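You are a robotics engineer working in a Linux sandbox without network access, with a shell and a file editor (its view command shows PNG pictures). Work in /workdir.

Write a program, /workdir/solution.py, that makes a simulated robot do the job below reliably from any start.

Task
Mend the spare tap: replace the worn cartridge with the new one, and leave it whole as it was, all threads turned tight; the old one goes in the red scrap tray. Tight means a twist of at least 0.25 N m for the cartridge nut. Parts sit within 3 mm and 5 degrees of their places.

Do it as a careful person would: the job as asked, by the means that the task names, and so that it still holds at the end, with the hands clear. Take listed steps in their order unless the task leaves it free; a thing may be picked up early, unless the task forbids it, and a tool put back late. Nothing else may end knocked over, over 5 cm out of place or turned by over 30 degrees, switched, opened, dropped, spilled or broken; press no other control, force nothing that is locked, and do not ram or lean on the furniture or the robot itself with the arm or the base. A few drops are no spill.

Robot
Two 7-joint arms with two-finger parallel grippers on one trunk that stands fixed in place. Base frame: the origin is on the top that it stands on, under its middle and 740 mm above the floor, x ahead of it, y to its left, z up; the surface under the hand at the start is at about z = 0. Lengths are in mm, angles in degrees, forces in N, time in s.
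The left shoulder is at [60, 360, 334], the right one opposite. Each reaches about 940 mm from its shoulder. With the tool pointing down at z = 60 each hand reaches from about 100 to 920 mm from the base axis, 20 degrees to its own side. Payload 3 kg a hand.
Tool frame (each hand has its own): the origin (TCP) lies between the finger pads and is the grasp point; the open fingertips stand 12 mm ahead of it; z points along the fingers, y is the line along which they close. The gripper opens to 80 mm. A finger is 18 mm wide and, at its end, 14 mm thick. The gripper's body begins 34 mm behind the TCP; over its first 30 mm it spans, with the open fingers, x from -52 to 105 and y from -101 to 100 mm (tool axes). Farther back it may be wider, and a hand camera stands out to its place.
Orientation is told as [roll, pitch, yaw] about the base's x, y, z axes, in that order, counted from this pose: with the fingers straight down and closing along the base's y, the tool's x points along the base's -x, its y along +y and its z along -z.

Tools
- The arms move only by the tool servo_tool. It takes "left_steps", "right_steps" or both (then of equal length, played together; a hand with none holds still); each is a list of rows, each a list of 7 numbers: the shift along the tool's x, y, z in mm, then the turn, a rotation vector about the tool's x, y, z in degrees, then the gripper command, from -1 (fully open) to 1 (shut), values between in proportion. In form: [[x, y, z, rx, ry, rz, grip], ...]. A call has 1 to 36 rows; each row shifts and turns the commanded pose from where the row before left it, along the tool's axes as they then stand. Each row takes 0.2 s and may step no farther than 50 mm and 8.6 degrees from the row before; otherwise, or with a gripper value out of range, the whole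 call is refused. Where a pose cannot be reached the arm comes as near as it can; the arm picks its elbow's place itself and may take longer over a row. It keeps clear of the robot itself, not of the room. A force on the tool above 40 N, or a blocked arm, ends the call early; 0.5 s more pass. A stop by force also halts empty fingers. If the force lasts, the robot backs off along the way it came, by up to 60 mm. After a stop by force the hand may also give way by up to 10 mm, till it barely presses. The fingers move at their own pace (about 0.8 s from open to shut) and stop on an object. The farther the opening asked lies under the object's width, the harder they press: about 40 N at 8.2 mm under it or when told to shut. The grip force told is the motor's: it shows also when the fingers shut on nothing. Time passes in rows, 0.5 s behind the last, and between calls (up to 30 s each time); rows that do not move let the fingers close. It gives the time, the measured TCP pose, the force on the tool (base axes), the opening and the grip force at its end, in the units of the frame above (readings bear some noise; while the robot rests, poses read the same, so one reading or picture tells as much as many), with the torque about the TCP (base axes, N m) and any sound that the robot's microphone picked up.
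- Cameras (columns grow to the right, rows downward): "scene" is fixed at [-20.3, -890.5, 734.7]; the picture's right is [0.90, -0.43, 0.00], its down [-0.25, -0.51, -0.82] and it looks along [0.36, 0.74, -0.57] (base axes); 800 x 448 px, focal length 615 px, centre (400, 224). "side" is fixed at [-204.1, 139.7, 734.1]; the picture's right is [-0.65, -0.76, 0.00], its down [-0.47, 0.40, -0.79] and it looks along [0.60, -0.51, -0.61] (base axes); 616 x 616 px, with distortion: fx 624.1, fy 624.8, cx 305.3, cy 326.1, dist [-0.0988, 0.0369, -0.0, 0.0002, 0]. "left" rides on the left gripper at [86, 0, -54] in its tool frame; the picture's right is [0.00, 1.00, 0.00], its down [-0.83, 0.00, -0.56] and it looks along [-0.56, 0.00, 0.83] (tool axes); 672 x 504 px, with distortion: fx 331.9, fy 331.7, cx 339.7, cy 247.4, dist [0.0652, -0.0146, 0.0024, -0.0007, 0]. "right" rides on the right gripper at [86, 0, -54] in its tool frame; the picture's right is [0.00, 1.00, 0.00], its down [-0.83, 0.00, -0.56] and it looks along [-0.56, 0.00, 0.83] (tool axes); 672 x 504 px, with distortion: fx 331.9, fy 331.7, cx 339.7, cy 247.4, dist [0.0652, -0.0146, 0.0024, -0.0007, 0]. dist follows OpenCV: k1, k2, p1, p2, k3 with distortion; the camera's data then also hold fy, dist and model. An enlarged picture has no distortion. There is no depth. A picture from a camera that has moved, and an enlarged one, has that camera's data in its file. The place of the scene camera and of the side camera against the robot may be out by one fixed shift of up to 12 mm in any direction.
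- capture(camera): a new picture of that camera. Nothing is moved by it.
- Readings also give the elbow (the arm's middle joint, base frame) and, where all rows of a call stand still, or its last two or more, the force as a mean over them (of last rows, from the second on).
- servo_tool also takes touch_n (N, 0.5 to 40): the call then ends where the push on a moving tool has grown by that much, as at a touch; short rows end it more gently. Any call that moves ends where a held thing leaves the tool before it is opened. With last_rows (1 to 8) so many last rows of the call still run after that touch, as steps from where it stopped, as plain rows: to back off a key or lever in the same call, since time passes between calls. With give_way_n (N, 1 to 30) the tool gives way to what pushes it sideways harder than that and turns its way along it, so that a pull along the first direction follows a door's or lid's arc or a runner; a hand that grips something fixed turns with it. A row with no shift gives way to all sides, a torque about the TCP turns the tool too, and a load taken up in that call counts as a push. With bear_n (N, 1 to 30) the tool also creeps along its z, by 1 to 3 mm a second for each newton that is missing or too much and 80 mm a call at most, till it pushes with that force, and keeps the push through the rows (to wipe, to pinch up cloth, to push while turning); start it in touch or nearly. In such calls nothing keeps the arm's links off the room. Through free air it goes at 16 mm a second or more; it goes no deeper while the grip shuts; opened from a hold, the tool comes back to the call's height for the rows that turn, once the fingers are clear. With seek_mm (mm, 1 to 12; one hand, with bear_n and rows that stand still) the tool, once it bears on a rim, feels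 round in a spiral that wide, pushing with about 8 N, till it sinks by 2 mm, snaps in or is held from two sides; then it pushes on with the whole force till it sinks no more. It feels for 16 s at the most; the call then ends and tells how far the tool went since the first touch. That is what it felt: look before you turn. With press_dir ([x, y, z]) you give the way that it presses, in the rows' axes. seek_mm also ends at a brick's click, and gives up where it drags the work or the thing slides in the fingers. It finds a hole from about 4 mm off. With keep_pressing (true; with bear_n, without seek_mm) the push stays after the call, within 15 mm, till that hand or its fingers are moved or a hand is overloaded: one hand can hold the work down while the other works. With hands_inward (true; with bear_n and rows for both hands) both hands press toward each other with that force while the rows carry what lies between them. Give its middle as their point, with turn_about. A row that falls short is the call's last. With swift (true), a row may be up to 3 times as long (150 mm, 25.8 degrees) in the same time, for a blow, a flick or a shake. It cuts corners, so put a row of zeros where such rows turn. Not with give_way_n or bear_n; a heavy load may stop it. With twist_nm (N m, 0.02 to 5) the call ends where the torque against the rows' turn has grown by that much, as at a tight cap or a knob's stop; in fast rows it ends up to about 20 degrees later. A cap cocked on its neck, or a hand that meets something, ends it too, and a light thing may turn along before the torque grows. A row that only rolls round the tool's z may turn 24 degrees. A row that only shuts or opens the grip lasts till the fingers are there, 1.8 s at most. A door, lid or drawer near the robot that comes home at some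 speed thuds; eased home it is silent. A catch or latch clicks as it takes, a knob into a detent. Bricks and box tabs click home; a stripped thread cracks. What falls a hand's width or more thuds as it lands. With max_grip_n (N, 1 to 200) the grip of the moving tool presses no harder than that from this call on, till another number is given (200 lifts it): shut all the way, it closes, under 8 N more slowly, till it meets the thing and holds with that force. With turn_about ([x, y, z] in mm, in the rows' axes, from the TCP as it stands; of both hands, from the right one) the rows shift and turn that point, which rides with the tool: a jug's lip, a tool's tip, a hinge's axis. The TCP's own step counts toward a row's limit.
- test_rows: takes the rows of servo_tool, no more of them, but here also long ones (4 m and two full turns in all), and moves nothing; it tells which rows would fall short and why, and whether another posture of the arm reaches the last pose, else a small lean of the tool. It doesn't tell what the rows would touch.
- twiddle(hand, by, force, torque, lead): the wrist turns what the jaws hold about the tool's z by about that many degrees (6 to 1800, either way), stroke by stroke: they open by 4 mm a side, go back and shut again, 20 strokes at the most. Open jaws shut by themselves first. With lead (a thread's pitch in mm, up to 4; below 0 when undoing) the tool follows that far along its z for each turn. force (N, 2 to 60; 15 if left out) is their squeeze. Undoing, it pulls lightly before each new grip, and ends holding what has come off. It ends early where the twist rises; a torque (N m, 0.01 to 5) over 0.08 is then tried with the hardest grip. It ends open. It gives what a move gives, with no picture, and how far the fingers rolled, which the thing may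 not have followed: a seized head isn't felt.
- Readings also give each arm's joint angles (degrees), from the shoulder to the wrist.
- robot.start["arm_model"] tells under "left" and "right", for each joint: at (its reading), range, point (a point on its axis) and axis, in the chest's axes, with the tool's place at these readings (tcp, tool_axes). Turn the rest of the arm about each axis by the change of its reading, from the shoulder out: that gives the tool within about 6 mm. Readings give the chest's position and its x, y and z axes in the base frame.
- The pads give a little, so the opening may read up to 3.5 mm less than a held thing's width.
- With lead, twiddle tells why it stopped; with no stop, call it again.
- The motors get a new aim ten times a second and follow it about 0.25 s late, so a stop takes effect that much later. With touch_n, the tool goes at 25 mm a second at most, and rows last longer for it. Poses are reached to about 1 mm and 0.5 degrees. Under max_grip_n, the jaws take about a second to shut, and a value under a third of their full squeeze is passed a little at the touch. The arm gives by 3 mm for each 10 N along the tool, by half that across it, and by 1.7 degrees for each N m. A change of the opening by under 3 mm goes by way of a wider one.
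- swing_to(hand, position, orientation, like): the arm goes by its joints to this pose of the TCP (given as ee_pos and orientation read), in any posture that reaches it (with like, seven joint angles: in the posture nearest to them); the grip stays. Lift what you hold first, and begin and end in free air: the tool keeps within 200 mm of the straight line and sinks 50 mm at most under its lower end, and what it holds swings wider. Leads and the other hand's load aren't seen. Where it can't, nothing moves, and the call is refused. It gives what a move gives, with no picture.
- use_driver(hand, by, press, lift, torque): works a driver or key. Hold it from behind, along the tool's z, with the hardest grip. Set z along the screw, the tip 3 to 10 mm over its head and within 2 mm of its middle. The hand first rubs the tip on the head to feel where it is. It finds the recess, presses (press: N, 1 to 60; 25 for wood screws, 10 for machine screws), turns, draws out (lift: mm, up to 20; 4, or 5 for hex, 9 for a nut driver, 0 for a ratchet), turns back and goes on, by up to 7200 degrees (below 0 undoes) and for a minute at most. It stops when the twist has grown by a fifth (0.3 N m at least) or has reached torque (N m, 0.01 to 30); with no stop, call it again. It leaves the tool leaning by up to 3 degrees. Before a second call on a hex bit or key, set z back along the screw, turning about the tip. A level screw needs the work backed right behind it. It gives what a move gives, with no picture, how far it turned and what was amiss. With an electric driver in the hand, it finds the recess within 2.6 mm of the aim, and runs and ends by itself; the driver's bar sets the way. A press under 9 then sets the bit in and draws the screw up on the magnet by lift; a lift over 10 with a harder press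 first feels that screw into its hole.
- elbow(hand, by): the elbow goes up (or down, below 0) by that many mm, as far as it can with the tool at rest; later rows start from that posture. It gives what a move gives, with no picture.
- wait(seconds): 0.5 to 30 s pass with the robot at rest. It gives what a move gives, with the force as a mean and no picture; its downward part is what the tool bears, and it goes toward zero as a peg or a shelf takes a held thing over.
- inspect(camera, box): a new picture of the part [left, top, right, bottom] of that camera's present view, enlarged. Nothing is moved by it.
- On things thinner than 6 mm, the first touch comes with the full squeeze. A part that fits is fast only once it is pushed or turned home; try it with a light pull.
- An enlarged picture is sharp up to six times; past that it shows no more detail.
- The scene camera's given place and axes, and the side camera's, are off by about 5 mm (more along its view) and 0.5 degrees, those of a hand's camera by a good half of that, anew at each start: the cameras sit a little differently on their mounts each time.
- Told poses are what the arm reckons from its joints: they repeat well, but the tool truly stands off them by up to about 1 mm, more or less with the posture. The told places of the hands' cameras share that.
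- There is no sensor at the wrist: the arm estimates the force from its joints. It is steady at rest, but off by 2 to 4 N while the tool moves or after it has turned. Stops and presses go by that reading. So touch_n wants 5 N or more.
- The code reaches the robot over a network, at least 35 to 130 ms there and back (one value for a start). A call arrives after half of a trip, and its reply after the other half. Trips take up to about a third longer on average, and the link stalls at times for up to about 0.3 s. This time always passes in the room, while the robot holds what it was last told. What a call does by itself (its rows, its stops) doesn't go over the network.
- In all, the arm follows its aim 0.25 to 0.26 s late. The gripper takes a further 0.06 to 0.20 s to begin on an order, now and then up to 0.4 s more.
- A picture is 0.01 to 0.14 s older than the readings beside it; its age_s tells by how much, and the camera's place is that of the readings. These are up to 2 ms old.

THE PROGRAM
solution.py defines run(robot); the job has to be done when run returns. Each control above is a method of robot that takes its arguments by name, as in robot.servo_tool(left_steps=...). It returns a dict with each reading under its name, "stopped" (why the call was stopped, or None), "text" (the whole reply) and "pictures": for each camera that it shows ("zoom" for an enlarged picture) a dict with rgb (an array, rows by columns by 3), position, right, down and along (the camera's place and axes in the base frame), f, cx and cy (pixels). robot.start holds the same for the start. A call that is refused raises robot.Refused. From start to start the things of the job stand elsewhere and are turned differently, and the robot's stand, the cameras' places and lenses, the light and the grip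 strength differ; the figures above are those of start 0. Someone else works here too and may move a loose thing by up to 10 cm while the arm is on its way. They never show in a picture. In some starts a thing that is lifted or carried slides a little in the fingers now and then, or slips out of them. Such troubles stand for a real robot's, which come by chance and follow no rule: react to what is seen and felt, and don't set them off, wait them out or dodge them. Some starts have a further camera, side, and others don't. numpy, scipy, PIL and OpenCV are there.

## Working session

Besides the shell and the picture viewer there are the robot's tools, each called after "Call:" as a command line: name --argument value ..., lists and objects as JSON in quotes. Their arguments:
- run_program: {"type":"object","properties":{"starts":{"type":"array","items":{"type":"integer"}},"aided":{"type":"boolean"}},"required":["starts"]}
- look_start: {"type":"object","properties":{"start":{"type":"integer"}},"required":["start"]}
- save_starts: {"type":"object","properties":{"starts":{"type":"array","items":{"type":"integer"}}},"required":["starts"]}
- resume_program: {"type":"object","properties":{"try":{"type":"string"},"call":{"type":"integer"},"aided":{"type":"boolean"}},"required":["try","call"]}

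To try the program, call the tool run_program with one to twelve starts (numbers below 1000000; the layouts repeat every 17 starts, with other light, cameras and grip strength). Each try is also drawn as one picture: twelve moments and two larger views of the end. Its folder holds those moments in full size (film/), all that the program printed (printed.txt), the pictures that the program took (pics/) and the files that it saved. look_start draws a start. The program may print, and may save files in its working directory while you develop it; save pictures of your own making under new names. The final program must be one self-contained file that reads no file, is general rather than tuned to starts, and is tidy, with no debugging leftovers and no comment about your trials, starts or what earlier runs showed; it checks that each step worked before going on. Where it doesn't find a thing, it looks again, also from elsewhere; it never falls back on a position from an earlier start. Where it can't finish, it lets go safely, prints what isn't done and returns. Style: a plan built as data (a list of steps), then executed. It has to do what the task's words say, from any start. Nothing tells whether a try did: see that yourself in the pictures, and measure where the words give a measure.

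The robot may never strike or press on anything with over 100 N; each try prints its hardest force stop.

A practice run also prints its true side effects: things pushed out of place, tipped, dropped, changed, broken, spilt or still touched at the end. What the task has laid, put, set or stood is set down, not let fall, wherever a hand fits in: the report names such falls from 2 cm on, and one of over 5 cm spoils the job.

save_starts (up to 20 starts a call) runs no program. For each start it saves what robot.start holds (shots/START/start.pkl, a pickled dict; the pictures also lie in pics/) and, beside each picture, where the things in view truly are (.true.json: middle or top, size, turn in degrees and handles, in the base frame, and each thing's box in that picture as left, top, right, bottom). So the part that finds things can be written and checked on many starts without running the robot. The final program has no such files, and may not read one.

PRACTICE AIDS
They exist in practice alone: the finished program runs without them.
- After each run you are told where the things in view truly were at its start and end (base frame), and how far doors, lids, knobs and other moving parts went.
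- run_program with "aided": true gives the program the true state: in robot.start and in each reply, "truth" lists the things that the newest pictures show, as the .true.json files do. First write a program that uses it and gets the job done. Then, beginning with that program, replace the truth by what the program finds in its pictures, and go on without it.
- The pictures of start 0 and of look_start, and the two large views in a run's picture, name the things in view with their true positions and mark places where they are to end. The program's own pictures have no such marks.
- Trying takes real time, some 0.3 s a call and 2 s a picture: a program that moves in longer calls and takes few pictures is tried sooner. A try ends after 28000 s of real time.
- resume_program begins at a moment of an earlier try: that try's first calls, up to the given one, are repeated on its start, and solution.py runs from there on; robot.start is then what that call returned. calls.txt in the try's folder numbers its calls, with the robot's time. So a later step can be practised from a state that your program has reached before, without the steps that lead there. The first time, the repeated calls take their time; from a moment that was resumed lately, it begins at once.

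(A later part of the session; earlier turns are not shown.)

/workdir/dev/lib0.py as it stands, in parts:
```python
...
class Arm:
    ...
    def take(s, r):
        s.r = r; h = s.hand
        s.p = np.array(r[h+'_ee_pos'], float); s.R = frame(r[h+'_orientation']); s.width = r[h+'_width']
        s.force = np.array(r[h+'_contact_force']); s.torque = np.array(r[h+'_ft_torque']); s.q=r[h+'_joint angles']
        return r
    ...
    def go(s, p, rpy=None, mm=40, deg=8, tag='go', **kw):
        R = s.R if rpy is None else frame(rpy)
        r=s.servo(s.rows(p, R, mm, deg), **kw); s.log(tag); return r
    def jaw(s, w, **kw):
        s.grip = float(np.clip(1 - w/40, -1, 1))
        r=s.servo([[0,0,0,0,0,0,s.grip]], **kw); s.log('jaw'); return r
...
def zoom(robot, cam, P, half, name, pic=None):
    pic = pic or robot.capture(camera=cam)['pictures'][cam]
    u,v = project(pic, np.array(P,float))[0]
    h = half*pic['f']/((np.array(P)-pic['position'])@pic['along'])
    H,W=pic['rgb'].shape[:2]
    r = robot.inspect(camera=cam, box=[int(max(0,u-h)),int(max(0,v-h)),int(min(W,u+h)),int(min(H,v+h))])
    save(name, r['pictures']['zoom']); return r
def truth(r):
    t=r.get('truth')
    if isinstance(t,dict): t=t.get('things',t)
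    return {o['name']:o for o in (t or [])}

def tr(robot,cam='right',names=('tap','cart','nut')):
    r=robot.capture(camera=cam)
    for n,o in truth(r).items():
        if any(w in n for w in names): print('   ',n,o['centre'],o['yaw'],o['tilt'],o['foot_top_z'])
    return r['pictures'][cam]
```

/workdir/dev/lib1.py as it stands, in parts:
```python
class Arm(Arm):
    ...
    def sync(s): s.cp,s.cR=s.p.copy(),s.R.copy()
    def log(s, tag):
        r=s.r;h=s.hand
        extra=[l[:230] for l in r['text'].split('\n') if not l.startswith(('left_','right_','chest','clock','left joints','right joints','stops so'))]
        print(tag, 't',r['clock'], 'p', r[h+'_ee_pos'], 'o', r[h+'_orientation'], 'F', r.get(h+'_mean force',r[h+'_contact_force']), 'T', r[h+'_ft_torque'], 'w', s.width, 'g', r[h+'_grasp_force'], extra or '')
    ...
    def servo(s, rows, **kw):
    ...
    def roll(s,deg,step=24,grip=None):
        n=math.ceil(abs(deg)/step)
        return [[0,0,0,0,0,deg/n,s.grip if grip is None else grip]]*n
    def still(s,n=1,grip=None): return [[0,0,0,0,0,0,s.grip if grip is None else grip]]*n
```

```bash
cd /workdir; grep -v '^right\|^chest' runs/010_start1/printed.txt | cut -c1-260;  grep -v '^right\|^chest' runs/011_start1/printed.txt | cut -c1-260
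```

```text
clock: 141.2
left_ee_pos: [235.3, -199.2, 170.0]
left_orientation: [0.0, -0.2, 0.2]
left_contact_force: [1.2, -0.6, -1.4]
left_ft_torque: [0.1, 0.16, -0.18]
left_width: 0.0
left_grasp_force: 29.2
left_joint angles: [60.2, 19.2, 12.7, 119.2, -6.4, 42.3, 77.1]
left_elbow: [134.1, 195.2, 606.0]
left joints allow a turn about the tool's z of: [320.0, -50.0]
stopped in row 9 (left hand): the held thing left the tool; the commanded pose is now the measured one stopped in row 9 (left hand): the held thing left the tool; the commanded pose is now the measured one
    new cartridge [255.0, -49.0, 33.0] -4.0 0 [0.0, 66.0]
    cartridge nut [237.0, -202.0, 95.0] 129.0 14 [78.0, 112.0]
    tap dome [120.0, -159.0, 22.0] -90.0 0 [0.0, 44.0]
    spare tap lever [183.0, -71.0, 13.0] -90.0 0 [0.0, 25.0]
    worn cartridge [234.0, -200.0, 91.0] -92.0 0 [58.0, 124.0]
clock: 138.6
left_ee_pos: [234.3, -200.4, 103.1]
left_orientation: [-0.6, 0.6, 19.8]
left_contact_force: [-0.9, -1.6, 0.8]
left_ft_torque: [-0.03, 0.29, -0.13]
left_width: 48.3
left_grasp_force: 40.1
left_joint angles: [64.2, 26.5, 8.3, 119.7, -5.6, 33.6, 96.1]
left_elbow: [142.1, 162.2, 581.0]
left joints allow a turn about the tool's z of: [340.0, -60.0]
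    new cartridge [255.0, -49.0, 33.0] -4.0 0 [0.0, 66.0]
    cartridge nut [236.0, -200.0, 92.0] 158.0 2 [80.0, 105.0]
    tap dome [120.0, -159.0, 22.0] -90.0 0 [0.0, 44.0]
    spare tap lever [183.0, -71.0, 13.0] -90.0 0 [0.0, 25.0]
    worn cartridge [234.0, -200.0, 91.0] -90.0 0 [58.0, 124.0]
go t 139.5 p [234.4, -200.4, 104.8] o [0.0, 0.4, 19.2] F [-2.1, -3.4, -2.0] T [-0.06, 0.21, -0.18] w 48.3 g 40.0 
    cartridge nut [236.0, -200.0, 93.0] 157.0 2 [81.0, 106.0]
    worn cartridge [234.0, -200.0, 91.0] -90.0 0 [58.0, 124.0]
go t 140.4 p [236.6, -199.3, 107.7] o [0.1, 0.2, 18.3] F [2.3, 0.0, -2.2] T [0.18, 0.1, -0.19] w 48.3 g 40.0 
    cartridge nut [237.0, -198.0, 97.0] 156.0 4 [83.0, 110.0]
    worn cartridge [234.0, -199.0, 91.0] -91.0 0 [58.0, 124.0]
go t 141.2 p [236.2, -198.9, 110.3] o [0.1, 0.3, 17.2] F [1.8, -0.6, -2.5] T [0.18, 0.15, -0.22] w 48.3 g 39.5 
    cartridge nut [237.0, -198.0, 100.0] 155.0 4 [86.0, 113.0]
    worn cartridge [234.0, -199.0, 91.0] -91.0 0 [58.0, 124.0]
go t 142.1 p [235.9, -199.4, 115.2] o [0.0, 0.3, 15.8] F [2.3, 0.3, -2.9] T [0.03, 0.21, -0.16] w 48.3 g 39.6 
    cartridge nut [237.0, -199.0, 104.0] 153.0 4 [90.0, 118.0]
    worn cartridge [234.0, -199.0, 91.0] -91.0 0 [58.0, 124.0]
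go t 142.9 p [236.2, -198.9, 118.8] o [0.0, 0.3, 14.8] F [2.2, -0.3, -1.4] T [0.01, 0.19, -0.07] w 48.3 g 39.8 
    cartridge nut [237.0, -198.0, 108.0] 153.0 4 [94.0, 122.0]
    worn cartridge [234.0, -199.0, 91.0] -91.0 0 [58.0, 124.0]
go t 143.8 p [236.4, -199.0, 123.7] o [0.1, 0.3, 13.3] F [0.5, 0.4, -0.1] T [0.1, 0.06, -0.14] w 48.3 g 40.2 
    cartridge nut [237.0, -198.0, 113.0] 151.0 4 [99.0, 126.0]
    worn cartridge [234.0, -199.0, 91.0] -91.0 0 [58.0, 124.0]
go t 144.6 p [236.2, -198.9, 129.3] o [0.0, 0.3, 11.9] F [0.2, -0.6, -1.4] T [0.12, 0.02, -0.29] w 48.3 g 39.6 
    cartridge nut [237.0, -198.0, 118.0] 150.0 4 [104.0, 132.0]
    worn cartridge [234.0, -199.0, 91.0] -91.0 0 [58.0, 124.0]
go t 145.7 p [235.7, -199.0, 139.4] o [0.0, 0.3, 8.8] F [-0.1, -0.6, -3.2] T [0.15, -0.06, -0.13] w 41.7 g 0.0 
    cartridge nut [236.0, -198.0, 95.0] 146.0 12 [78.0, 113.0]
    worn cartridge [234.0, -199.0, 91.0] -92.0 0 [58.0, 124.0]
go t 146.8 p [236.6, -198.9, 145.8] o [-0.1, 0.3, 6.8] F [1.3, 0.8, -1.3] T [-0.12, 0.11, -0.09] w 0.0 g 31.3 ['stopped in row 2 (left hand): the held thing left the tool; the commanded pose is now the measured one']
    cartridge nut [236.0, -198.0, 95.0] 146.0 12 [78.0, 113.0]
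    worn cartridge [234.0, -199.0, 91.0] -92.0 0 [58.0, 124.0]
go t 148.2 p [234.5, -199.8, 169.9] o [0.0, -0.3, -0.1] F [2.1, 0.2, -2.7] T [0.0, 0.28, -0.13] w 0.0 g 30.8 
    cartridge nut [236.0, -198.0, 95.0] 146.0 12 [78.0, 113.0]
    worn cartridge [234.0, -199.0, 91.0] -92.0 0 [58.0, 124.0]
```

```bash
cd /workdir; tail -2 runs/011_start1/calls.txt; cat >> dev/lib1.py <<'EOF'
    def swing(s,*a,**k):
        r=super().swing(*a,**k); s.sync(); return r
EOF
cat > dev/e8.py <<'EOF'
def run(robot):
    L=Arm(robot,'left'); Rr=Arm(robot,'right'); x,y=235,-200
    q=Rr.q
    L.jaw(80)
    L.go([x,y,150],[0,0,0])
    zoom(robot,'left',[x,y,95],45,'cock0',tr(robot,'left',('nut',)))
    L.go([x,y,150],[0,0,-90])
    zoom(robot,'left',[x,y,95],45,'cock1')
    L.go([x,y,100],[0,0,-90])
    L.jaw(0,max_grip_n=20); tr(robot,'left',('nut',))
    L.jaw(65); tr(robot,'left',('nut',))
    L.servo(L.roll(-90))
    L.jaw(0,max_grip_n=40); tr(robot,'left',('nut',))
    Rr.go([370,-370,260]); Rr.swing([300,-650,400],[0,0,0],like=[-50,-20,0,130,0,70,-50])
    L.go([x,y,160],[0,0,0],mm=10)
    L.go([300,-345,160],[0,0,0])
    L.go([300,-345,35],[0,0,0])
    L.go([300,-345,13],[0,0,0],mm=2,touch_n=6)
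    L.jaw(80)
    L.go([300,-345,150],[0,0,0])
    zoom(robot,'left',[300,-345,15],50,'a3')
    L.go([x,y,150],[0,0,0])
    L.jaw(40)
    L.go([x,y,120],[0,0,0],mm=15)
    L.jaw(0,max_grip_n=30)
    L.go([x,y,185],[0,0,0],mm=8)
    L.go([354,-112,185],[0,0,0])
    L.go([354,-112,80],[0,0,0])
    L.go([354,-112,55],[0,0,0],mm=2,touch_n=6)
    L.jaw(50)
    L.go([354,-112,150],[0,0,0])
    L.go([255,-47.5,150],[0,0,-4])
    L.go([255,-47.5,62],[0,0,-4],mm=20)
    L.jaw(0,max_grip_n=40)
    L.go([255,-47.5,170],[0,0,-4],mm=20)
    L.go([x,y,170],[0,0,-90])
    L.go([x,y,152],[0,0,-90])
    for dx,dy,dyaw in ((1.5,0,0),(0,1.5,0),(0,-2.5,0),(0,0,5),(0,0,-9),(0,0,0)):
        print('--',dx,dy,dyaw)
        L.go([x+dx,y+dy,150],[0,0,-90+dyaw])
        L.go([x+dx,y+dy,116],[0,0,-90+dyaw],mm=3,touch_n=8)
        tr(robot,'left',('new',))
        if dx or dy or dyaw: L.go([x+dx,y+dy,150],[0,0,-90+dyaw],mm=10)
    L.jaw(70)
    L.go([x,y,160],[0,0,0])
    zoom(robot,'left',[x,y,95],45,'a7',tr(robot,'left'))
    L.go([300,-345,160],[0,0,0])
    n=truth(robot.capture(camera='left'))['cartridge nut']['centre']
    L.go([n[0],n[1],18],[0,0,0])
    L.jaw(0,max_grip_n=40)
    L.go([n[0],n[1],160],[0,0,0],mm=20)
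    L.go([x,y,160],[0,0,0])
    Rr.swing([400,-400,260],[0,-35,128],like=q)
    Rr.go([370,-370,160],[0,-35,128])
    L.go([x,y,130],[0,0,0],mm=10)
    L.go([x,y,92],[0,0,0],mm=3,touch_n=8)
    zoom(robot,'right',[x,y,100],50,'a8',tr(robot))
EOF
cat dev/lib0.py dev/lib1.py dev/e8.py > solution.py
```

```text
140 148.2 s servo_tool
141 148.3 s capture
```

Call:
resume_program --try "011_start1" --call 141 --aided true

```text
start 1: the program ran to its end; ended at 251 s after 80 calls; force stops 0; side effects: tp nut is still touched; picture: runs/012_start1/film.png
truly, at the start (base frame, mm): new cartridge middle [255.0, -49.0, 33.0], turned -4.0 degrees; tap dome middle [235.0, -200.0, 84.0], turned -90.0 degrees; spare tap lever middle [263.0, -200.0, 121.0], turned -90.0 degrees; red scrap tray top [354.0, -112.0, 4.0], turned 164.0 degrees; leaflet middle [557.0, -234.0, 133.0], turned -91.0 degrees; pink baby bottle middle [390.0, -551.0, 53.0], turned -105.0 degrees; blue baby bottle middle [300.0, -551.0, 53.0], turned -80.0 degrees; yellow baby bottle middle [210.0, -551.0, 53.0], turned -70.0 degrees; scrap tray middle [354.0, -112.0, 13.0], turned -16.0 degrees; leaflet middle [574.0, -786.0, 133.0], turned -90.0 degrees; bottle nipple middle [235.0, -651.0, 19.0], turned -90.0 degrees
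truly, at the end (base frame, mm): new cartridge middle [234.0, -200.0, 91.0], turned -90.0 degrees; cartridge nut middle [235.0, -200.0, 91.0], turned 140.0 degrees; tap dome middle [120.0, -159.0, 22.0], turned -90.0 degrees; spare tap lever middle [183.0, -71.0, 13.0], turned -90.0 degrees; worn cartridge middle [353.0, -112.0, 37.0], turned -91.0 degrees; red scrap tray top [354.0, -112.0, 4.0], turned 164.0 degrees; scrap tray middle [354.0, -112.0, 13.0], turned -16.0 degrees; pink baby bottle middle [390.0, -551.0, 53.0], turned -105.0 degrees; blue baby bottle middle [300.0, -551.0, 53.0], turned -80.0 degrees; leaflet middle [557.0, -234.0, 133.0], turned -91.0 degrees; yellow baby bottle middle [210.0, -551.0, 53.0], turned -70.0 degrees; bottle nipple middle [235.0, -651.0, 19.0], turned -90.0 degrees; orange baby t-shirt middle [265.0, 159.0, 23.0], its own corners (two of the hem, then the upper outer ends) [[268.0, 144.0, 9.0], [275.0, 162.0, 5.0], [207.0, 219.0, 5.0], [345.0, 164.0, 5.0]], the middle of its top edge [253.0, 59.0, 6.0], 29% lying open; laundry tray middle [355.0, 145.0, 18.0], turned -90.0 degrees; pink bottle collar middle [140.0, -636.0, 10.0], turned -90.0 degrees; bottle nipple middle [235.0, -726.0, 19.0], turned -90.0 degrees
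 -0.9, -2.1] T [0.17, 0.11, 0.06] w 8.4 g 40.0 
-- 0 0 0
go t 225.9 p [235.1, -199.4, 150.3] o [0.2, -0.1, -90.2] F [-0.2, -1.6, -0.3] T [0.22, -0.13, 0.06] w 8.4 g 39.9 
go t 229.1 p [235.5, -200.1, 119.9] o [0.2, -0.1, -90.2] F [1.7, 1.8, 3.3] T [-0.18, 0.15, 0.14] w 8.4 g 40.0 ["stopped in row 12 (left hand): the force on the tool changed by as much as was asked; the commanded pose now lies on the row's line, as far along as the tool got"]
    new cartridge [234.0, -200.0, 91.0] -90.0 0 [58.0, 124.0]
jaw t 230.5 p [235.5, -200.1, 119.8] o [0.2, -0.1, -90.2] F [1.72, 1.7, 2.92] T [-0.19, 0.06, 0.11] w 69.6 g 0.1 
go t 233.4 p [235.4, -200.2, 159.6] o [0.1, 0.1, 0.4] F [3.0, 1.9, 0.4] T [-0.17, 0.07, -0.02] w 69.6 g 0.1 
    new cartridge [234.0, -200.0, 91.0] -90.0 0 [58.0, 124.0]
    cartridge nut [299.0, -345.0, 12.0] 144.0 0 [0.0, 23.0]
    tap dome [120.0, -159.0, 22.0] -90.0 0 [0.0, 44.0]
    spare tap lever [183.0, -71.0, 13.0] -90.0 0 [0.0, 25.0]
    worn cartridge [353.0, -112.0, 37.0] -91.0 0 [4.0, 70.0]
go t 235.0 p [300.1, -344.5, 159.3] o [0.4, 0.4, 0.2] F [1.1, 2.1, 0.1] T [-0.04, -0.16, 0.07] w 69.6 g 0.0 
go t 236.4 p [299.4, -344.1, 17.1] o [0.1, 0.2, 0.2] F [1.4, 2.4, 3.0] T [-0.13, -0.12, 0.07] w 69.6 g 0.0 
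jaw t 238.1 p [299.5, -343.9, 17.0] o [0.2, 0.1, 0.2] F [1.52, 3.0, 2.56] T [-0.24, -0.19, -0.02] w 48.6 g 39.9 
go t 240.3 p [299.5, -343.9, 158.2] o [0.2, 0.2, 0.2] F [3.0, 1.4, 0.2] T [0.05, -0.02, -0.13] w 48.6 g 39.8 
go t 241.8 p [235.3, -199.8, 158.6] o [0.2, 0.2, 0.2] F [2.4, 2.4, 0.6] T [0.0, -0.12, 0.07] w 48.6 g 38.9 
swing t 245.8 p [400.0, -399.9, 259.9] o [-0.1, -34.9, 128.2] F [-0.1, -1.0, 2.1] T [-0.58, -0.34, -0.18] w 80.1 g 0.1 
go t 246.9 p [369.2, -369.5, 159.8] o [0.0, -35.1, 128.1] F [-0.7, -1.7, 3.8] T [-0.64, -0.61, -0.23] w 80.1 g 0.1 
go t 248.1 p [234.6, -200.2, 129.1] o [0.1, 0.1, 0.2] F [2.9, 2.2, 0.9] T [-0.09, 0.09, 0.25] w 48.6 g 39.0 
go t 251.2 p [235.6, -200.3, 97.6] o [0.1, 0.1, 0.2] F [0.4, -0.6, 0.6] T [0.01, -0.06, -0.05] w 48.6 g 39.2 ["stopped in row 12 (left hand): the force on the tool changed by as much as was asked; the commanded pose now lies on the row's line, as far along as the tool got"]
    new cartridge [234.0, -200.0, 91.0] -90.0 0 [58.0, 124.0]
    cartridge nut [235.0, -200.0, 91.0] 140.0 0 [80.0, 103.0]
    tap dome [120.0, -159.0, 22.0] -90.0 0 [0.0, 44.0]
    spare tap lever [183.0, -71.0, 13.0] -90.0 0 [0.0, 25.0]
    worn cartridge [353.0, -112.0, 37.0] -91.0 0 [4.0, 70.0]
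```

```bash
cd /workdir; R=runs/012_start1; cat $R/printed.txt | cut -c1-190
```

```text
jaw t 150.8 p [234.0, -200.2, 178.0] o [0.2, -0.2, -2.7] F [0.49, -1.55, -2.04] T [0.12, 0.05, -0.27] w 80.1 g 0.0 
go t 151.5 p [234.8, -199.9, 150.2] o [-0.1, 0.2, 0.1] F [1.4, -0.2, -2.6] T [0.1, 0.12, -0.04] w 80.1 g 0.0 
    cartridge nut [235.0, -200.0, 92.0] 144.0 0 [80.0, 103.0]
go t 154.7 p [235.3, -200.2, 149.5] o [-0.3, 0.0, -90.0] F [0.3, -1.9, -2.4] T [0.02, 0.24, -0.09] w 80.1 g 0.1 
go t 155.8 p [234.9, -200.2, 100.2] o [-0.3, 0.1, -90.0] F [-0.4, -1.7, -1.1] T [0.0, 0.19, -0.2] w 80.1 g 0.0 
jaw t 157.9 p [234.8, -200.0, 100.1] o [-0.3, 0.0, -90.0] F [-0.21, -1.79, -0.96] T [0.03, 0.2, -0.19] w 48.9 g 20.1 
    cartridge nut [235.0, -200.0, 92.0] 144.0 0 [80.0, 103.0]
jaw t 159.0 p [234.8, -200.0, 100.0] o [-0.3, 0.0, -90.0] F [-0.17, -1.6, -0.99] T [0.04, 0.27, -0.15] w 64.8 g 0.1 
    cartridge nut [235.0, -200.0, 92.0] 144.0 0 [80.0, 103.0]
jaw t 162.2 p [235.2, -200.5, 99.4] o [-0.2, 0.3, 0.1] F [1.72, -3.63, -1.58] T [0.16, 0.15, -0.16] w 48.6 g 39.6 
    cartridge nut [235.0, -200.0, 92.0] 145.0 0 [80.0, 103.0]
go t 163.4 p [369.6, -370.0, 259.8] o [-0.1, -35.1, 127.9] F [-2.4, -0.8, 2.4] T [-0.81, -0.42, -0.47] w 80.1 g 0.0 
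swing t 167.3 p [300.2, -650.4, 399.6] o [0.0, 0.0, -0.2] F [-1.5, 0.5, -0.3] T [-0.02, 0.08, -0.2] w 80.1 g 0.1 
go t 169.0 p [235.3, -199.6, 159.9] o [-0.2, 0.3, 0.1] F [1.6, -1.1, -2.1] T [0.09, 0.07, -0.19] w 48.6 g 39.3 
go t 172.1 p [300.4, -343.8, 159.8] o [-0.1, 0.3, 0.2] F [0.0, -1.5, -3.0] T [-0.03, 0.01, -0.13] w 48.6 g 39.1 
go t 173.5 p [300.0, -345.1, 35.4] o [-0.3, 0.2, 0.1] F [-1.7, -1.5, -1.1] T [-0.04, -0.08, -0.06] w 48.6 g 39.2 
go t 176.2 p [299.2, -344.9, 20.2] o [-0.1, 0.3, 0.1] F [3.9, -0.1, 0.4] T [0.04, 0.41, 0.0] w 48.6 g 39.7 ["stopped in row 11 (left hand): the force on the tool changed by as much as was as
jaw t 177.4 p [299.1, -344.9, 20.1] o [-0.1, 0.3, 0.1] F [4.22, -0.38, 0.34] T [0.02, 0.46, -0.11] w 79.5 g 0.0 
go t 178.7 p [300.0, -344.8, 151.1] o [-0.1, -0.3, 0.0] F [2.6, 0.6, -1.3] T [0.04, 0.3, -0.06] w 79.5 g 0.0 
go t 180.3 p [235.7, -199.9, 150.3] o [-0.4, -0.4, 0.2] F [3.5, 1.1, -1.7] T [0.03, 0.17, -0.13] w 79.5 g 0.1 
jaw t 181.5 p [235.6, -199.8, 150.0] o [0.1, -0.2, -0.2] F [2.66, 1.0, -1.83] T [0.03, 0.06, -0.15] w 39.6 g 0.0 
go t 182.4 p [235.1, -200.0, 119.8] o [0.1, -0.1, -0.3] F [4.4, 1.6, -2.0] T [-0.05, 0.45, -0.09] w 39.6 g 0.0 
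jaw t 184.4 p [236.0, -199.6, 119.8] o [0.1, -0.1, -0.3] F [4.22, 1.36, -2.3] T [0.0, 0.45, -0.26] w 8.4 g 28.4 
go t 186.8 p [235.8, -198.8, 185.2] o [0.1, -0.1, -0.2] F [3.9, 0.6, -3.1] T [0.06, 0.41, -0.18] w 8.4 g 28.1 
go t 188.2 p [354.5, -111.6, 184.8] o [-0.1, 0.0, -0.3] F [2.4, -0.6, -3.2] T [0.21, 0.13, -0.04] w 8.4 g 28.6 
go t 189.3 p [354.2, -111.2, 79.4] o [0.2, -0.1, -0.3] F [3.1, -0.5, -0.7] T [0.18, 0.35, -0.16] w 8.4 g 28.8 
go t 191.8 p [355.3, -112.2, 65.6] o [0.1, -0.1, -0.3] F [-0.9, 0.7, 2.0] T [-0.05, -0.1, 0.08] w 8.4 g 27.9 ["stopped in row 9 (left hand): the force on the tool changed by as much as was a
jaw t 192.9 p [355.3, -112.1, 65.6] o [0.1, -0.1, -0.3] F [-0.9, 0.68, 1.73] T [-0.08, -0.1, 0.13] w 49.8 g 0.1 
go t 194.1 p [353.1, -111.4, 150.1] o [-0.4, 0.1, 0.2] F [2.0, 2.2, -0.3] T [-0.33, 0.07, -0.03] w 49.8 g 0.0 
go t 195.3 p [254.4, -47.0, 149.9] o [-0.2, -0.1, -3.7] F [0.0, 0.0, -1.0] T [0.01, -0.06, 0.03] w 49.8 g 0.1 
go t 196.9 p [254.4, -47.8, 61.8] o [-0.1, 0.2, -3.7] F [-0.3, -0.6, 0.7] T [0.04, -0.08, 0.08] w 49.8 g 0.1 
jaw t 198.0 p [254.3, -47.7, 62.0] o [-0.1, 0.2, -3.7] F [0.07, -0.62, 0.58] T [0.04, -0.04, 0.03] w 8.4 g 39.9 
go t 199.8 p [254.3, -47.5, 169.5] o [-0.1, 0.2, -3.7] F [-1.4, 1.7, -1.7] T [-0.23, -0.22, -0.02] w 8.4 g 40.3 
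go t 202.6 p [234.7, -200.0, 169.7] o [-0.1, -0.1, -89.9] F [-1.4, -0.4, -2.5] T [-0.07, 0.23, 0.07] w 8.4 g 40.3 
go t 203.5 p [234.5, -199.6, 151.8] o [-0.1, -0.1, -89.8] F [-3.0, -0.7, -1.5] T [-0.1, -0.08, 0.04] w 8.4 g 40.1 
-- 1.5 0 0
go t 204.2 p [236.0, -200.0, 149.8] o [-0.1, -0.1, -89.7] F [-2.4, -0.5, -1.7] T [-0.14, 0.03, 0.05] w 8.4 g 40.0 
go t 207.4 p [235.6, -200.1, 119.7] o [-0.2, -0.1, -89.8] F [0.5, 1.0, 2.2] T [0.07, 0.07, 0.1] w 8.4 g 39.6 ["stopped in row 12 (left hand): the force on the tool changed by as much as was 
    new cartridge [234.0, -200.0, 91.0] -90.0 0 [58.0, 124.0]
go t 208.9 p [236.7, -200.3, 150.0] o [0.2, 0.1, -89.8] F [0.8, 0.3, 1.5] T [-0.05, 0.05, 0.0] w 8.4 g 39.8 
-- 0 1.5 0
go t 209.7 p [235.8, -198.8, 149.9] o [0.1, 0.0, -89.8] F [0.6, -0.5, 1.2] T [0.06, -0.04, 0.12] w 8.4 g 40.2 
go t 213.0 p [235.4, -199.3, 119.8] o [0.1, 0.0, -89.8] F [2.5, 0.6, -0.5] T [0.04, 0.28, -0.03] w 8.4 g 40.3 ["stopped in row 12 (left hand): the force on the tool changed by as much as was
    new cartridge [234.0, -200.0, 91.0] -90.0 0 [58.0, 124.0]
go t 214.4 p [235.2, -197.4, 150.3] o [-0.1, 0.1, -90.3] F [1.1, 0.8, -4.0] T [0.01, 0.21, -0.21] w 8.4 g 40.2 
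-- 0 -2.5 0
go t 215.2 p [235.1, -202.0, 150.0] o [-0.1, 0.1, -90.3] F [0.3, 0.7, -2.1] T [-0.02, 0.06, -0.15] w 8.4 g 40.2 
go t 216.7 p [235.1, -201.4, 144.7] o [-0.1, 0.1, -90.3] F [-0.3, 1.8, 0.7] T [-0.16, -0.02, 0.02] w 8.4 g 39.6 ["stopped in row 4 (left hand): the force on the tool changed by as much as wa
    new cartridge [234.0, -202.0, 116.0] -91.0 0 [83.0, 149.0]
go t 217.5 p [234.7, -202.8, 149.4] o [0.2, -0.3, -89.8] F [-0.7, 1.1, -1.7] T [-0.09, 0.03, 0.04] w 8.4 g 40.6 
-- 0 0 5
go t 218.4 p [235.2, -200.2, 150.1] o [0.2, -0.3, -85.3] F [0.7, 0.3, -1.2] T [-0.1, 0.07, -0.04] w 8.4 g 39.9 
go t 219.8 p [234.6, -200.0, 142.7] o [0.1, -0.2, -84.8] F [-0.2, 1.0, 1.4] T [0.12, 0.02, 0.08] w 8.4 g 39.8 ["stopped in row 4 (left hand): the force on the tool changed by as much as was 
    new cartridge [233.0, -201.0, 114.0] -85.0 0 [81.0, 147.0]
go t 220.6 p [234.7, -200.3, 150.6] o [-0.1, 0.2, -85.2] F [0.6, 0.5, 0.2] T [0.02, 0.16, 0.04] w 8.4 g 40.2 
-- 0 0 -9
go t 221.6 p [235.2, -200.3, 150.3] o [0.0, 0.2, -98.9] F [-1.1, 0.3, -0.4] T [0.04, -0.01, -0.04] w 8.4 g 40.0 
go t 223.9 p [235.1, -200.6, 133.9] o [0.0, 0.2, -99.1] F [1.0, 0.1, 1.4] T [0.01, 0.05, 0.21] w 8.4 g 39.7 ["stopped in row 8 (left hand): the force on the tool changed by as much as was as
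    new cartridge [234.0, -201.0, 105.0] -99.0 0 [72.0, 138.0]
go t 224.9 p [235.1, -199.7, 149.8] o [0.0, 0.2, -99.3] F [1.7, -0.9, -2.1] T [0.17, 0.11, 0.06] w 8.4 g 40.0 
-- 0 0 0
go t 225.9 p [235.1, -199.4, 150.3] o [0.2, -0.1, -90.2] F [-0.2, -1.6, -0.3] T [0.22, -0.13, 0.06] w 8.4 g 39.9 
go t 229.1 p [235.5, -200.1, 119.9] o [0.2, -0.1, -90.2] F [1.7, 1.8, 3.3] T [-0.18, 0.15, 0.14] w 8.4 g 40.0 ["stopped in row 12 (left hand): the force on the tool changed by as much as was
    new cartridge [234.0, -200.0, 91.0] -90.0 0 [58.0, 124.0]
jaw t 230.5 p [235.5, -200.1, 119.8] o [0.2, -0.1, -90.2] F [1.72, 1.7, 2.92] T [-0.19, 0.06, 0.11] w 69.6 g 0.1 
go t 233.4 p [235.4, -200.2, 159.6] o [0.1, 0.1, 0.4] F [3.0, 1.9, 0.4] T [-0.17, 0.07, -0.02] w 69.6 g 0.1 
    new cartridge [234.0, -200.0, 91.0] -90.0 0 [58.0, 124.0]
    cartridge nut [299.0, -345.0, 12.0] 144.0 0 [0.0, 23.0]
    tap dome [120.0, -159.0, 22.0] -90.0 0 [0.0, 44.0]
    spare tap lever [183.0, -71.0, 13.0] -90.0 0 [0.0, 25.0]
    worn cartridge [353.0, -112.0, 37.0] -91.0 0 [4.0, 70.0]
go t 235.0 p [300.1, -344.5, 159.3] o [0.4, 0.4, 0.2] F [1.1, 2.1, 0.1] T [-0.04, -0.16, 0.07] w 69.6 g 0.0 
go t 236.4 p [299.4, -344.1, 17.1] o [0.1, 0.2, 0.2] F [1.4, 2.4, 3.0] T [-0.13, -0.12, 0.07] w 69.6 g 0.0 
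jaw t 238.1 p [299.5, -343.9, 17.0] o [0.2, 0.1, 0.2] F [1.52, 3.0, 2.56] T [-0.24, -0.19, -0.02] w 48.6 g 39.9 
go t 240.3 p [299.5, -343.9, 158.2] o [0.2, 0.2, 0.2] F [3.0, 1.4, 0.2] T [0.05, -0.02, -0.13] w 48.6 g 39.8 
go t 241.8 p [235.3, -199.8, 158.6] o [0.2, 0.2, 0.2] F [2.4, 2.4, 0.6] T [0.0, -0.12, 0.07] w 48.6 g 38.9 
swing t 245.8 p [400.0, -399.9, 259.9] o [-0.1, -34.9, 128.2] F [-0.1, -1.0, 2.1] T [-0.58, -0.34, -0.18] w 80.1 g 0.1 
go t 246.9 p [369.2, -369.5, 159.8] o [0.0, -35.1, 128.1] F [-0.7, -1.7, 3.8] T [-0.64, -0.61, -0.23] w 80.1 g 0.1 
go t 248.1 p [234.6, -200.2, 129.1] o [0.1, 0.1, 0.2] F [2.9, 2.2, 0.9] T [-0.09, 0.09, 0.25] w 48.6 g 39.0 
go t 251.2 p [235.6, -200.3, 97.6] o [0.1, 0.1, 0.2] F [0.4, -0.6, 0.6] T [0.01, -0.06, -0.05] w 48.6 g 39.2 ["stopped in row 12 (left hand): the force on the tool changed by as much as was 
    new cartridge [234.0, -200.0, 91.0] -90.0 0 [58.0, 124.0]
    cartridge nut [235.0, -200.0, 91.0] 140.0 0 [80.0, 103.0]
    tap dome [120.0, -159.0, 22.0] -90.0 0 [0.0, 44.0]
    spare tap lever [183.0, -71.0, 13.0] -90.0 0 [0.0, 25.0]
    worn cartridge [353.0, -112.0, 37.0] -91.0 0 [4.0, 70.0]
```

```bash
cd /workdir; tail -1 runs/012_start1/calls.txt; cat > dev/e9.py <<'EOF'
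def run(robot):
    L=Arm(robot,'left'); Rr=Arm(robot,'right'); x,y=235,-200
    op=1-60/40
    L.log('start'); tr(robot,names=('nut',))
    if L.width<40: return
    z=L.p[2]
    L.go([x,y,z-2],[0,0,0])
    L.servo(L.roll(-20)); L.log('ccw')
    for i in range(12):
        r=L.servo(L.roll(120,step=24 if i<7 else 8,grip=1),twist_nm=0.6); L.log('turn')
        if i in (0,1,2,3,8,9,10): tr(robot,names=('nut',))
        if r['stopped']: break
        L.servo([[0,0,-1.33,0,0,0,1]]+L.still(1,op)+L.roll(-120,grip=op)+L.still(1,1)+[[0,0,2,0,0,0,1]]); L.log('back')
    tr(robot,names=('nut',))
    L.servo(L.still(3)); L.log('rest')
    for i in range(4):
        L.servo(L.roll(1)+L.still(2)); L.log('+1')
    tr(robot,names=('nut',))
    L.jaw(60); L.servo(L.still(3)); L.log('rest')
    tr(robot,names=('nut',))
EOF
cat dev/lib0.py dev/lib1.py dev/e9.py > solution.py
```

```text
221 251.3 s inspect
```

Call:
resume_program --try "012_start1" --call 221 --aided true

```text
start 1: the program ran to its end; ended at 316 s after 38 calls; force stops 1, the hardest at 40 N; side effects: none; picture: runs/013_start1/film.png
truly, at the start (base frame, mm): new cartridge middle [255.0, -49.0, 33.0], turned -4.0 degrees; tap dome middle [235.0, -200.0, 84.0], turned -90.0 degrees; spare tap lever middle [263.0, -200.0, 121.0], turned -90.0 degrees; red scrap tray top [354.0, -112.0, 4.0], turned 164.0 degrees; leaflet middle [557.0, -234.0, 133.0], turned -91.0 degrees; pink baby bottle middle [390.0, -551.0, 53.0], turned -105.0 degrees; blue baby bottle middle [300.0, -551.0, 53.0], turned -80.0 degrees; yellow baby bottle middle [210.0, -551.0, 53.0], turned -70.0 degrees; scrap tray middle [354.0, -112.0, 13.0], turned -16.0 degrees; leaflet middle [574.0, -786.0, 133.0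], turned -90.0 degrees; bottle nipple middle [235.0, -651.0, 19.0], turned -90.0 degrees
truly, at the end (base frame, mm): new cartridge middle [233.0, -200.0, 91.0], turned -90.0 degrees; cartridge nut middle [235.0, -200.0, 85.0], turned 129.0 degrees; tap dome middle [120.0, -159.0, 22.0], turned -90.0 degrees; spare tap lever middle [183.0, -71.0, 13.0], turned -90.0 degrees; worn cartridge middle [353.0, -112.0, 37.0], turned -91.0 degrees; red scrap tray top [354.0, -112.0, 4.0], turned 164.0 degrees; scrap tray middle [354.0, -112.0, 13.0], turned -16.0 degrees; pink baby bottle middle [390.0, -551.0, 53.0], turned -105.0 degrees; blue baby bottle middle [300.0, -551.0, 53.0], turned -80.0 degrees; leaflet middle [557.0, -234.0, 133.0], turned -91.0 degrees; yellow baby bottle middle [210.0, -551.0, 53.0], turned -70.0 degrees; bottle nipple middle [235.0, -651.0, 19.0], turned -90.0 degrees; orange baby t-shirt middle [265.0, 159.0, 23.0], its own corners (two of the hem, then the upper outer ends) [[268.0, 144.0, 9.0], [275.0, 162.0, 5.0], [207.0, 219.0, 5.0], [345.0, 164.0, 5.0]], the middle of its top edge [253.0, 59.0, 6.0], 29% lying open; laundry tray middle [355.0, 145.0, 18.0], turned -90.0 degrees; pink bottle collar middle [140.0, -636.0, 10.0], turned -90.0 degrees; bottle nipple middle [235.0, -726.0, 19.0], turned -90.0 degrees
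 1.9, 5.6] T [0.06, -0.22, -0.06] w 48.9 g 39.7 
turn t 276.7 p [235.3, -199.1, 94.5] o [0.3, 1.0, -108.4] F [2.5, 1.2, 2.8] T [0.07, 0.08, 0.06] w 48.6 g 39.9 
back t 280.4 p [234.3, -200.5, 94.3] o [0.7, -0.1, 11.9] F [0.9, 4.5, 6.2] T [0.1, -0.07, 0.09] w 48.6 g 40.1 
turn t 282.0 p [235.0, -199.7, 93.5] o [0.3, 1.0, -108.0] F [3.7, 2.4, 1.4] T [-0.09, 0.13, -0.06] w 48.6 g 39.7 
back t 286.1 p [233.8, -200.7, 93.7] o [0.7, -0.2, 11.7] F [0.4, 3.6, 4.6] T [-0.51, 0.06, -0.14] w 48.3 g 39.4 
turn t 287.6 p [235.3, -199.3, 92.6] o [0.4, 1.1, -108.3] F [-0.1, 8.0, 4.7] T [-0.45, -0.44, -0.02] w 48.3 g 39.8 
back t 291.3 p [233.5, -200.7, 92.6] o [0.7, -0.1, 11.7] F [-0.4, 2.4, 2.5] T [-0.93, -0.45, 0.05] w 48.9 g 39.6 
turn t 294.9 p [235.4, -198.9, 91.6] o [0.2, 1.2, -108.1] F [2.5, 4.5, 4.7] T [0.54, 0.08, 0.06] w 48.9 g 39.3 
back t 298.7 p [233.7, -200.5, 92.1] o [0.6, -0.1, 11.8] F [-1.8, 1.1, 7.5] T [-0.3, -0.11, 0.0] w 48.6 g 39.9 
turn t 302.3 p [235.2, -199.0, 91.5] o [0.5, 1.1, -107.9] F [0.3, 7.3, -0.2] T [-0.15, -0.2, 0.06] w 48.6 g 40.2 
    cartridge nut [235.0, -200.0, 86.0] 145.0 0 [74.0, 97.0]
back t 306.1 p [234.3, -200.4, 91.1] o [0.7, -0.2, 11.9] F [2.7, 5.9, 3.3] T [0.37, 0.09, 0.11] w 48.6 g 40.4 
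turn t 307.4 p [232.7, -200.1, 91.0] o [0.3, 0.2, -7.5] F [1.1, 2.8, 4.6] T [0.25, 0.36, -0.7] w 48.6 g 39.5 ['stopped in row 4 (left hand): the torque grew by the amount asked; the commanded pose is now the measured one']
    cartridge nut [235.0, -200.0, 85.0] 129.0 0 [74.0, 97.0]
    cartridge nut [235.0, -200.0, 85.0] 129.0 0 [74.0, 97.0]
rest t 308.7 p [232.8, -200.1, 90.9] o [0.6, 0.1, -7.0] F [-0.21, 1.96, 2.64] T [0.36, 0.33, -0.36] w 48.6 g 39.5 
+1 t 309.8 p [232.8, -200.1, 90.9] o [0.4, 0.1, -7.1] F [-1.44, 0.64, 2.96] T [0.62, 0.13, 0.16] w 48.3 g 39.6 
+1 t 311.0 p [232.9, -200.1, 90.9] o [0.6, 0.0, -7.6] F [-1.64, 1.46, 1.82] T [-0.75, 0.17, 0.46] w 48.6 g 39.7 
+1 t 312.2 p [232.7, -200.0, 90.9] o [0.4, -0.1, -8.5] F [-0.35, 0.98, 1.02] T [0.05, 0.13, 0.63] w 48.6 g 39.2 
+1 t 313.4 p [232.8, -200.0, 91.0] o [0.4, 0.1, -9.6] F [-0.99, -0.25, 1.11] T [-0.66, 0.24, 0.53] w 48.6 g 39.9 
    cartridge nut [235.0, -200.0, 85.0] 129.0 0 [74.0, 97.0]
jaw t 314.9 p [233.3, -200.2, 91.1] o [0.8, 0.1, -10.5] F [1.8, 0.63, 0.27] T [-0.03, 0.18, -0.09] w 59.4 g 0.0 
rest t 316.1 p [233.3, -200.2, 91.2] o [0.8, 0.1, -10.5] F [1.79, 1.01, 0.49] T [-0.12, 0.2, -0.15] w 59.4 g 0.0 
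    cartridge nut [235.0, -200.0, 85.0] 129.0 0 [74.0, 97.0]
```

```bash
cd /workdir; R=runs/013_start1; cat $R/printed.txt | cut -c1-290
```

```text
start t 251.3 p [235.3, -200.4, 97.3] o [0.2, 0.1, 0.2] F [0.5, -0.2, 1.0] T [0.04, -0.1, -0.02] w 48.6 g 40.3 ['4.87 times; it has an f, cx and cy of its own']
    cartridge nut [235.0, -200.0, 91.0] 144.0 0 [80.0, 103.0]
go t 252.2 p [235.3, -200.4, 97.3] o [0.1, 0.1, 0.2] F [1.1, -2.8, 2.3] T [0.02, -0.17, -0.01] w 48.6 g 40.0 
ccw t 253.3 p [233.9, -200.9, 95.9] o [0.7, 0.1, 11.7] F [-1.1, -2.6, -1.2] T [0.07, -0.09, -0.2] w 48.3 g 38.9 ['stopped in row 1 (left hand): the force on the tool passed its limit at 40 N (the readings are from after the stop); the commanded pose is now the measured one']
turn t 254.8 p [235.4, -198.9, 95.1] o [0.5, 0.8, -108.6] F [2.5, 5.5, -2.1] T [-0.4, -0.16, 0.04] w 48.3 g 38.5 
    cartridge nut [235.0, -200.0, 91.0] 26.0 0 [79.0, 102.0]
back t 258.6 p [233.9, -200.7, 97.2] o [0.8, 0.0, 11.6] F [1.5, 4.2, 5.1] T [-0.16, 0.07, 0.2] w 48.9 g 39.5 
turn t 260.2 p [235.4, -199.3, 96.3] o [0.1, 1.0, -108.4] F [4.1, 4.4, 2.6] T [-0.31, 0.28, -0.16] w 48.9 g 39.6 
    cartridge nut [235.0, -200.0, 90.0] -94.0 0 [79.0, 102.0]
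back t 263.9 p [233.6, -200.7, 96.2] o [0.8, 0.0, 11.7] F [-1.8, 2.1, 7.4] T [-0.02, -0.03, -0.06] w 48.6 g 40.4 
turn t 265.5 p [235.3, -199.0, 95.5] o [0.3, 1.1, -108.4] F [1.9, 3.3, 0.3] T [-0.06, 0.02, -0.05] w 48.6 g 39.7 
    cartridge nut [235.0, -200.0, 89.0] 146.0 0 [78.0, 101.0]
back t 269.6 p [234.4, -200.4, 96.0] o [1.0, -0.1, 11.9] F [4.7, 4.1, 3.5] T [-0.05, 0.37, -0.05] w 48.3 g 39.7 
turn t 271.2 p [235.2, -199.7, 95.2] o [0.1, 0.8, -108.4] F [0.6, 3.2, 2.1] T [-0.02, -0.28, -0.02] w 48.3 g 38.9 
    cartridge nut [235.0, -200.0, 89.0] 26.0 0 [77.0, 100.0]
back t 275.1 p [233.6, -200.6, 95.2] o [0.8, -0.1, 11.6] F [-2.6, 1.9, 5.6] T [0.06, -0.22, -0.06] w 48.9 g 39.7 
turn t 276.7 p [235.3, -199.1, 94.5] o [0.3, 1.0, -108.4] F [2.5, 1.2, 2.8] T [0.07, 0.08, 0.06] w 48.6 g 39.9 
back t 280.4 p [234.3, -200.5, 94.3] o [0.7, -0.1, 11.9] F [0.9, 4.5, 6.2] T [0.1, -0.07, 0.09] w 48.6 g 40.1 
turn t 282.0 p [235.0, -199.7, 93.5] o [0.3, 1.0, -108.0] F [3.7, 2.4, 1.4] T [-0.09, 0.13, -0.06] w 48.6 g 39.7 
back t 286.1 p [233.8, -200.7, 93.7] o [0.7, -0.2, 11.7] F [0.4, 3.6, 4.6] T [-0.51, 0.06, -0.14] w 48.3 g 39.4 
turn t 287.6 p [235.3, -199.3, 92.6] o [0.4, 1.1, -108.3] F [-0.1, 8.0, 4.7] T [-0.45, -0.44, -0.02] w 48.3 g 39.8 
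back t 291.3 p [233.5, -200.7, 92.6] o [0.7, -0.1, 11.7] F [-0.4, 2.4, 2.5] T [-0.93, -0.45, 0.05] w 48.9 g 39.6 
turn t 294.9 p [235.4, -198.9, 91.6] o [0.2, 1.2, -108.1] F [2.5, 4.5, 4.7] T [0.54, 0.08, 0.06] w 48.9 g 39.3 
back t 298.7 p [233.7, -200.5, 92.1] o [0.6, -0.1, 11.8] F [-1.8, 1.1, 7.5] T [-0.3, -0.11, 0.0] w 48.6 g 39.9 
turn t 302.3 p [235.2, -199.0, 91.5] o [0.5, 1.1, -107.9] F [0.3, 7.3, -0.2] T [-0.15, -0.2, 0.06] w 48.6 g 40.2 
    cartridge nut [235.0, -200.0, 86.0] 145.0 0 [74.0, 97.0]
back t 306.1 p [234.3, -200.4, 91.1] o [0.7, -0.2, 11.9] F [2.7, 5.9, 3.3] T [0.37, 0.09, 0.11] w 48.6 g 40.4 
turn t 307.4 p [232.7, -200.1, 91.0] o [0.3, 0.2, -7.5] F [1.1, 2.8, 4.6] T [0.25, 0.36, -0.7] w 48.6 g 39.5 ['stopped in row 4 (left hand): the torque grew by the amount asked; the commanded pose is now the measured one']
    cartridge nut [235.0, -200.0, 85.0] 129.0 0 [74.0, 97.0]
    cartridge nut [235.0, -200.0, 85.0] 129.0 0 [74.0, 97.0]
rest t 308.7 p [232.8, -200.1, 90.9] o [0.6, 0.1, -7.0] F [-0.21, 1.96, 2.64] T [0.36, 0.33, -0.36] w 48.6 g 39.5 
+1 t 309.8 p [232.8, -200.1, 90.9] o [0.4, 0.1, -7.1] F [-1.44, 0.64, 2.96] T [0.62, 0.13, 0.16] w 48.3 g 39.6 
+1 t 311.0 p [232.9, -200.1, 90.9] o [0.6, 0.0, -7.6] F [-1.64, 1.46, 1.82] T [-0.75, 0.17, 0.46] w 48.6 g 39.7 
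+1 t 312.2 p [232.7, -200.0, 90.9] o [0.4, -0.1, -8.5] F [-0.35, 0.98, 1.02] T [0.05, 0.13, 0.63] w 48.6 g 39.2 
+1 t 313.4 p [232.8, -200.0, 91.0] o [0.4, 0.1, -9.6] F [-0.99, -0.25, 1.11] T [-0.66, 0.24, 0.53] w 48.6 g 39.9 
    cartridge nut [235.0, -200.0, 85.0] 129.0 0 [74.0, 97.0]
jaw t 314.9 p [233.3, -200.2, 91.1] o [0.8, 0.1, -10.5] F [1.8, 0.63, 0.27] T [-0.03, 0.18, -0.09] w 59.4 g 0.0 
rest t 316.1 p [233.3, -200.2, 91.2] o [0.8, 0.1, -10.5] F [1.79, 1.01, 0.49] T [-0.12, 0.2, -0.15] w 59.4 g 0.0 
    cartridge nut [235.0, -200.0, 85.0] 129.0 0 [74.0, 97.0]
```

```bash
cd /workdir; tail -1 runs/013_start1/calls.txt; cat > dev/e10.py <<'EOF'
def run(robot):
    L=Arm(robot,'left'); Rr=Arm(robot,'right'); x,y=235,-200
    L.log('start'); tr(robot)
    def tq():
        v=[L.take(robot.wait(seconds=0.5))['left_ft_torque'][2] for _ in range(3)]
        print('     tz',v)
    L.go([x,y,92.5],[0,0,-10]); tq()
    L.jaw(0,max_grip_n=200); tq()
    for i in range(9):
        L.servo(L.roll(-1)); L.log('-1'); tq()
    tr(robot,names=('nut',))
    for i in range(14):
        L.servo(L.roll(2)); L.log('+2'); tq()
        if i%3==2: tr(robot,names=('nut',))
    L.jaw(75); tq()
    tr(robot,names=('nut',))
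    L.go([x,y,160],[0,0,0])
    L.go([120,-159.5,160],[0,0,0])
    L.go([120,-159.5,32],[0,0,0])
    L.jaw(0)
    L.go([120,-159.5,170],[0,0,0],mm=20)
    L.go([x,y,170],[0,0,0])
    for dx,dy in ((2,0),(0,-1.5),(0,0)):
        L.go([x+dx,y+dy,135],[0,0,0],mm=10)
        L.go([x+dx,y+dy,88],[0,0,0],mm=3,touch_n=10)
        tr(robot,names=('dome',))
        if dx or dy: L.go([x+dx,y+dy,135],[0,0,0],mm=5)
    L.servo(L.still(5),bear_n=15); L.log('bear')
    L.jaw(75);tr(robot,names=('dome',))
    L.go([x,y,160],[0,0,0])
    L.go([155.5,-71,160],[0,0,0])
    L.go([155.5,-71,15],[0,0,0])
    L.jaw(0)
    L.go([155.5,-71,160],[0,0,0],mm=20)
    L.go([x,y,160],[0,0,0])
    for dx,dy,dw in ((2,0,0),(0,-1.5,0),(-1,0,0),(0,0,6),(0,0,-10),(0,0,0)):
        print('--',dx,dy,dw)
        L.go([x+dx,y+dy,144],[0,0,dw],mm=10)
        L.go([x+dx,y+dy,117],[0,0,dw],mm=2,touch_n=10)
        tr(robot,names=('lever',))
        if dx or dy or dw: L.go([x+dx,y+dy,144],[0,0,dw],mm=5)
    L.servo(L.still(5),bear_n=15); L.log('bear')
    L.jaw(75)
    L.go([x,y,180],[0,0,0]);tr(robot)
EOF
cat dev/lib0.py dev/lib1.py dev/e10.py > solution.py
```

```text
259 316.1 s capture
```

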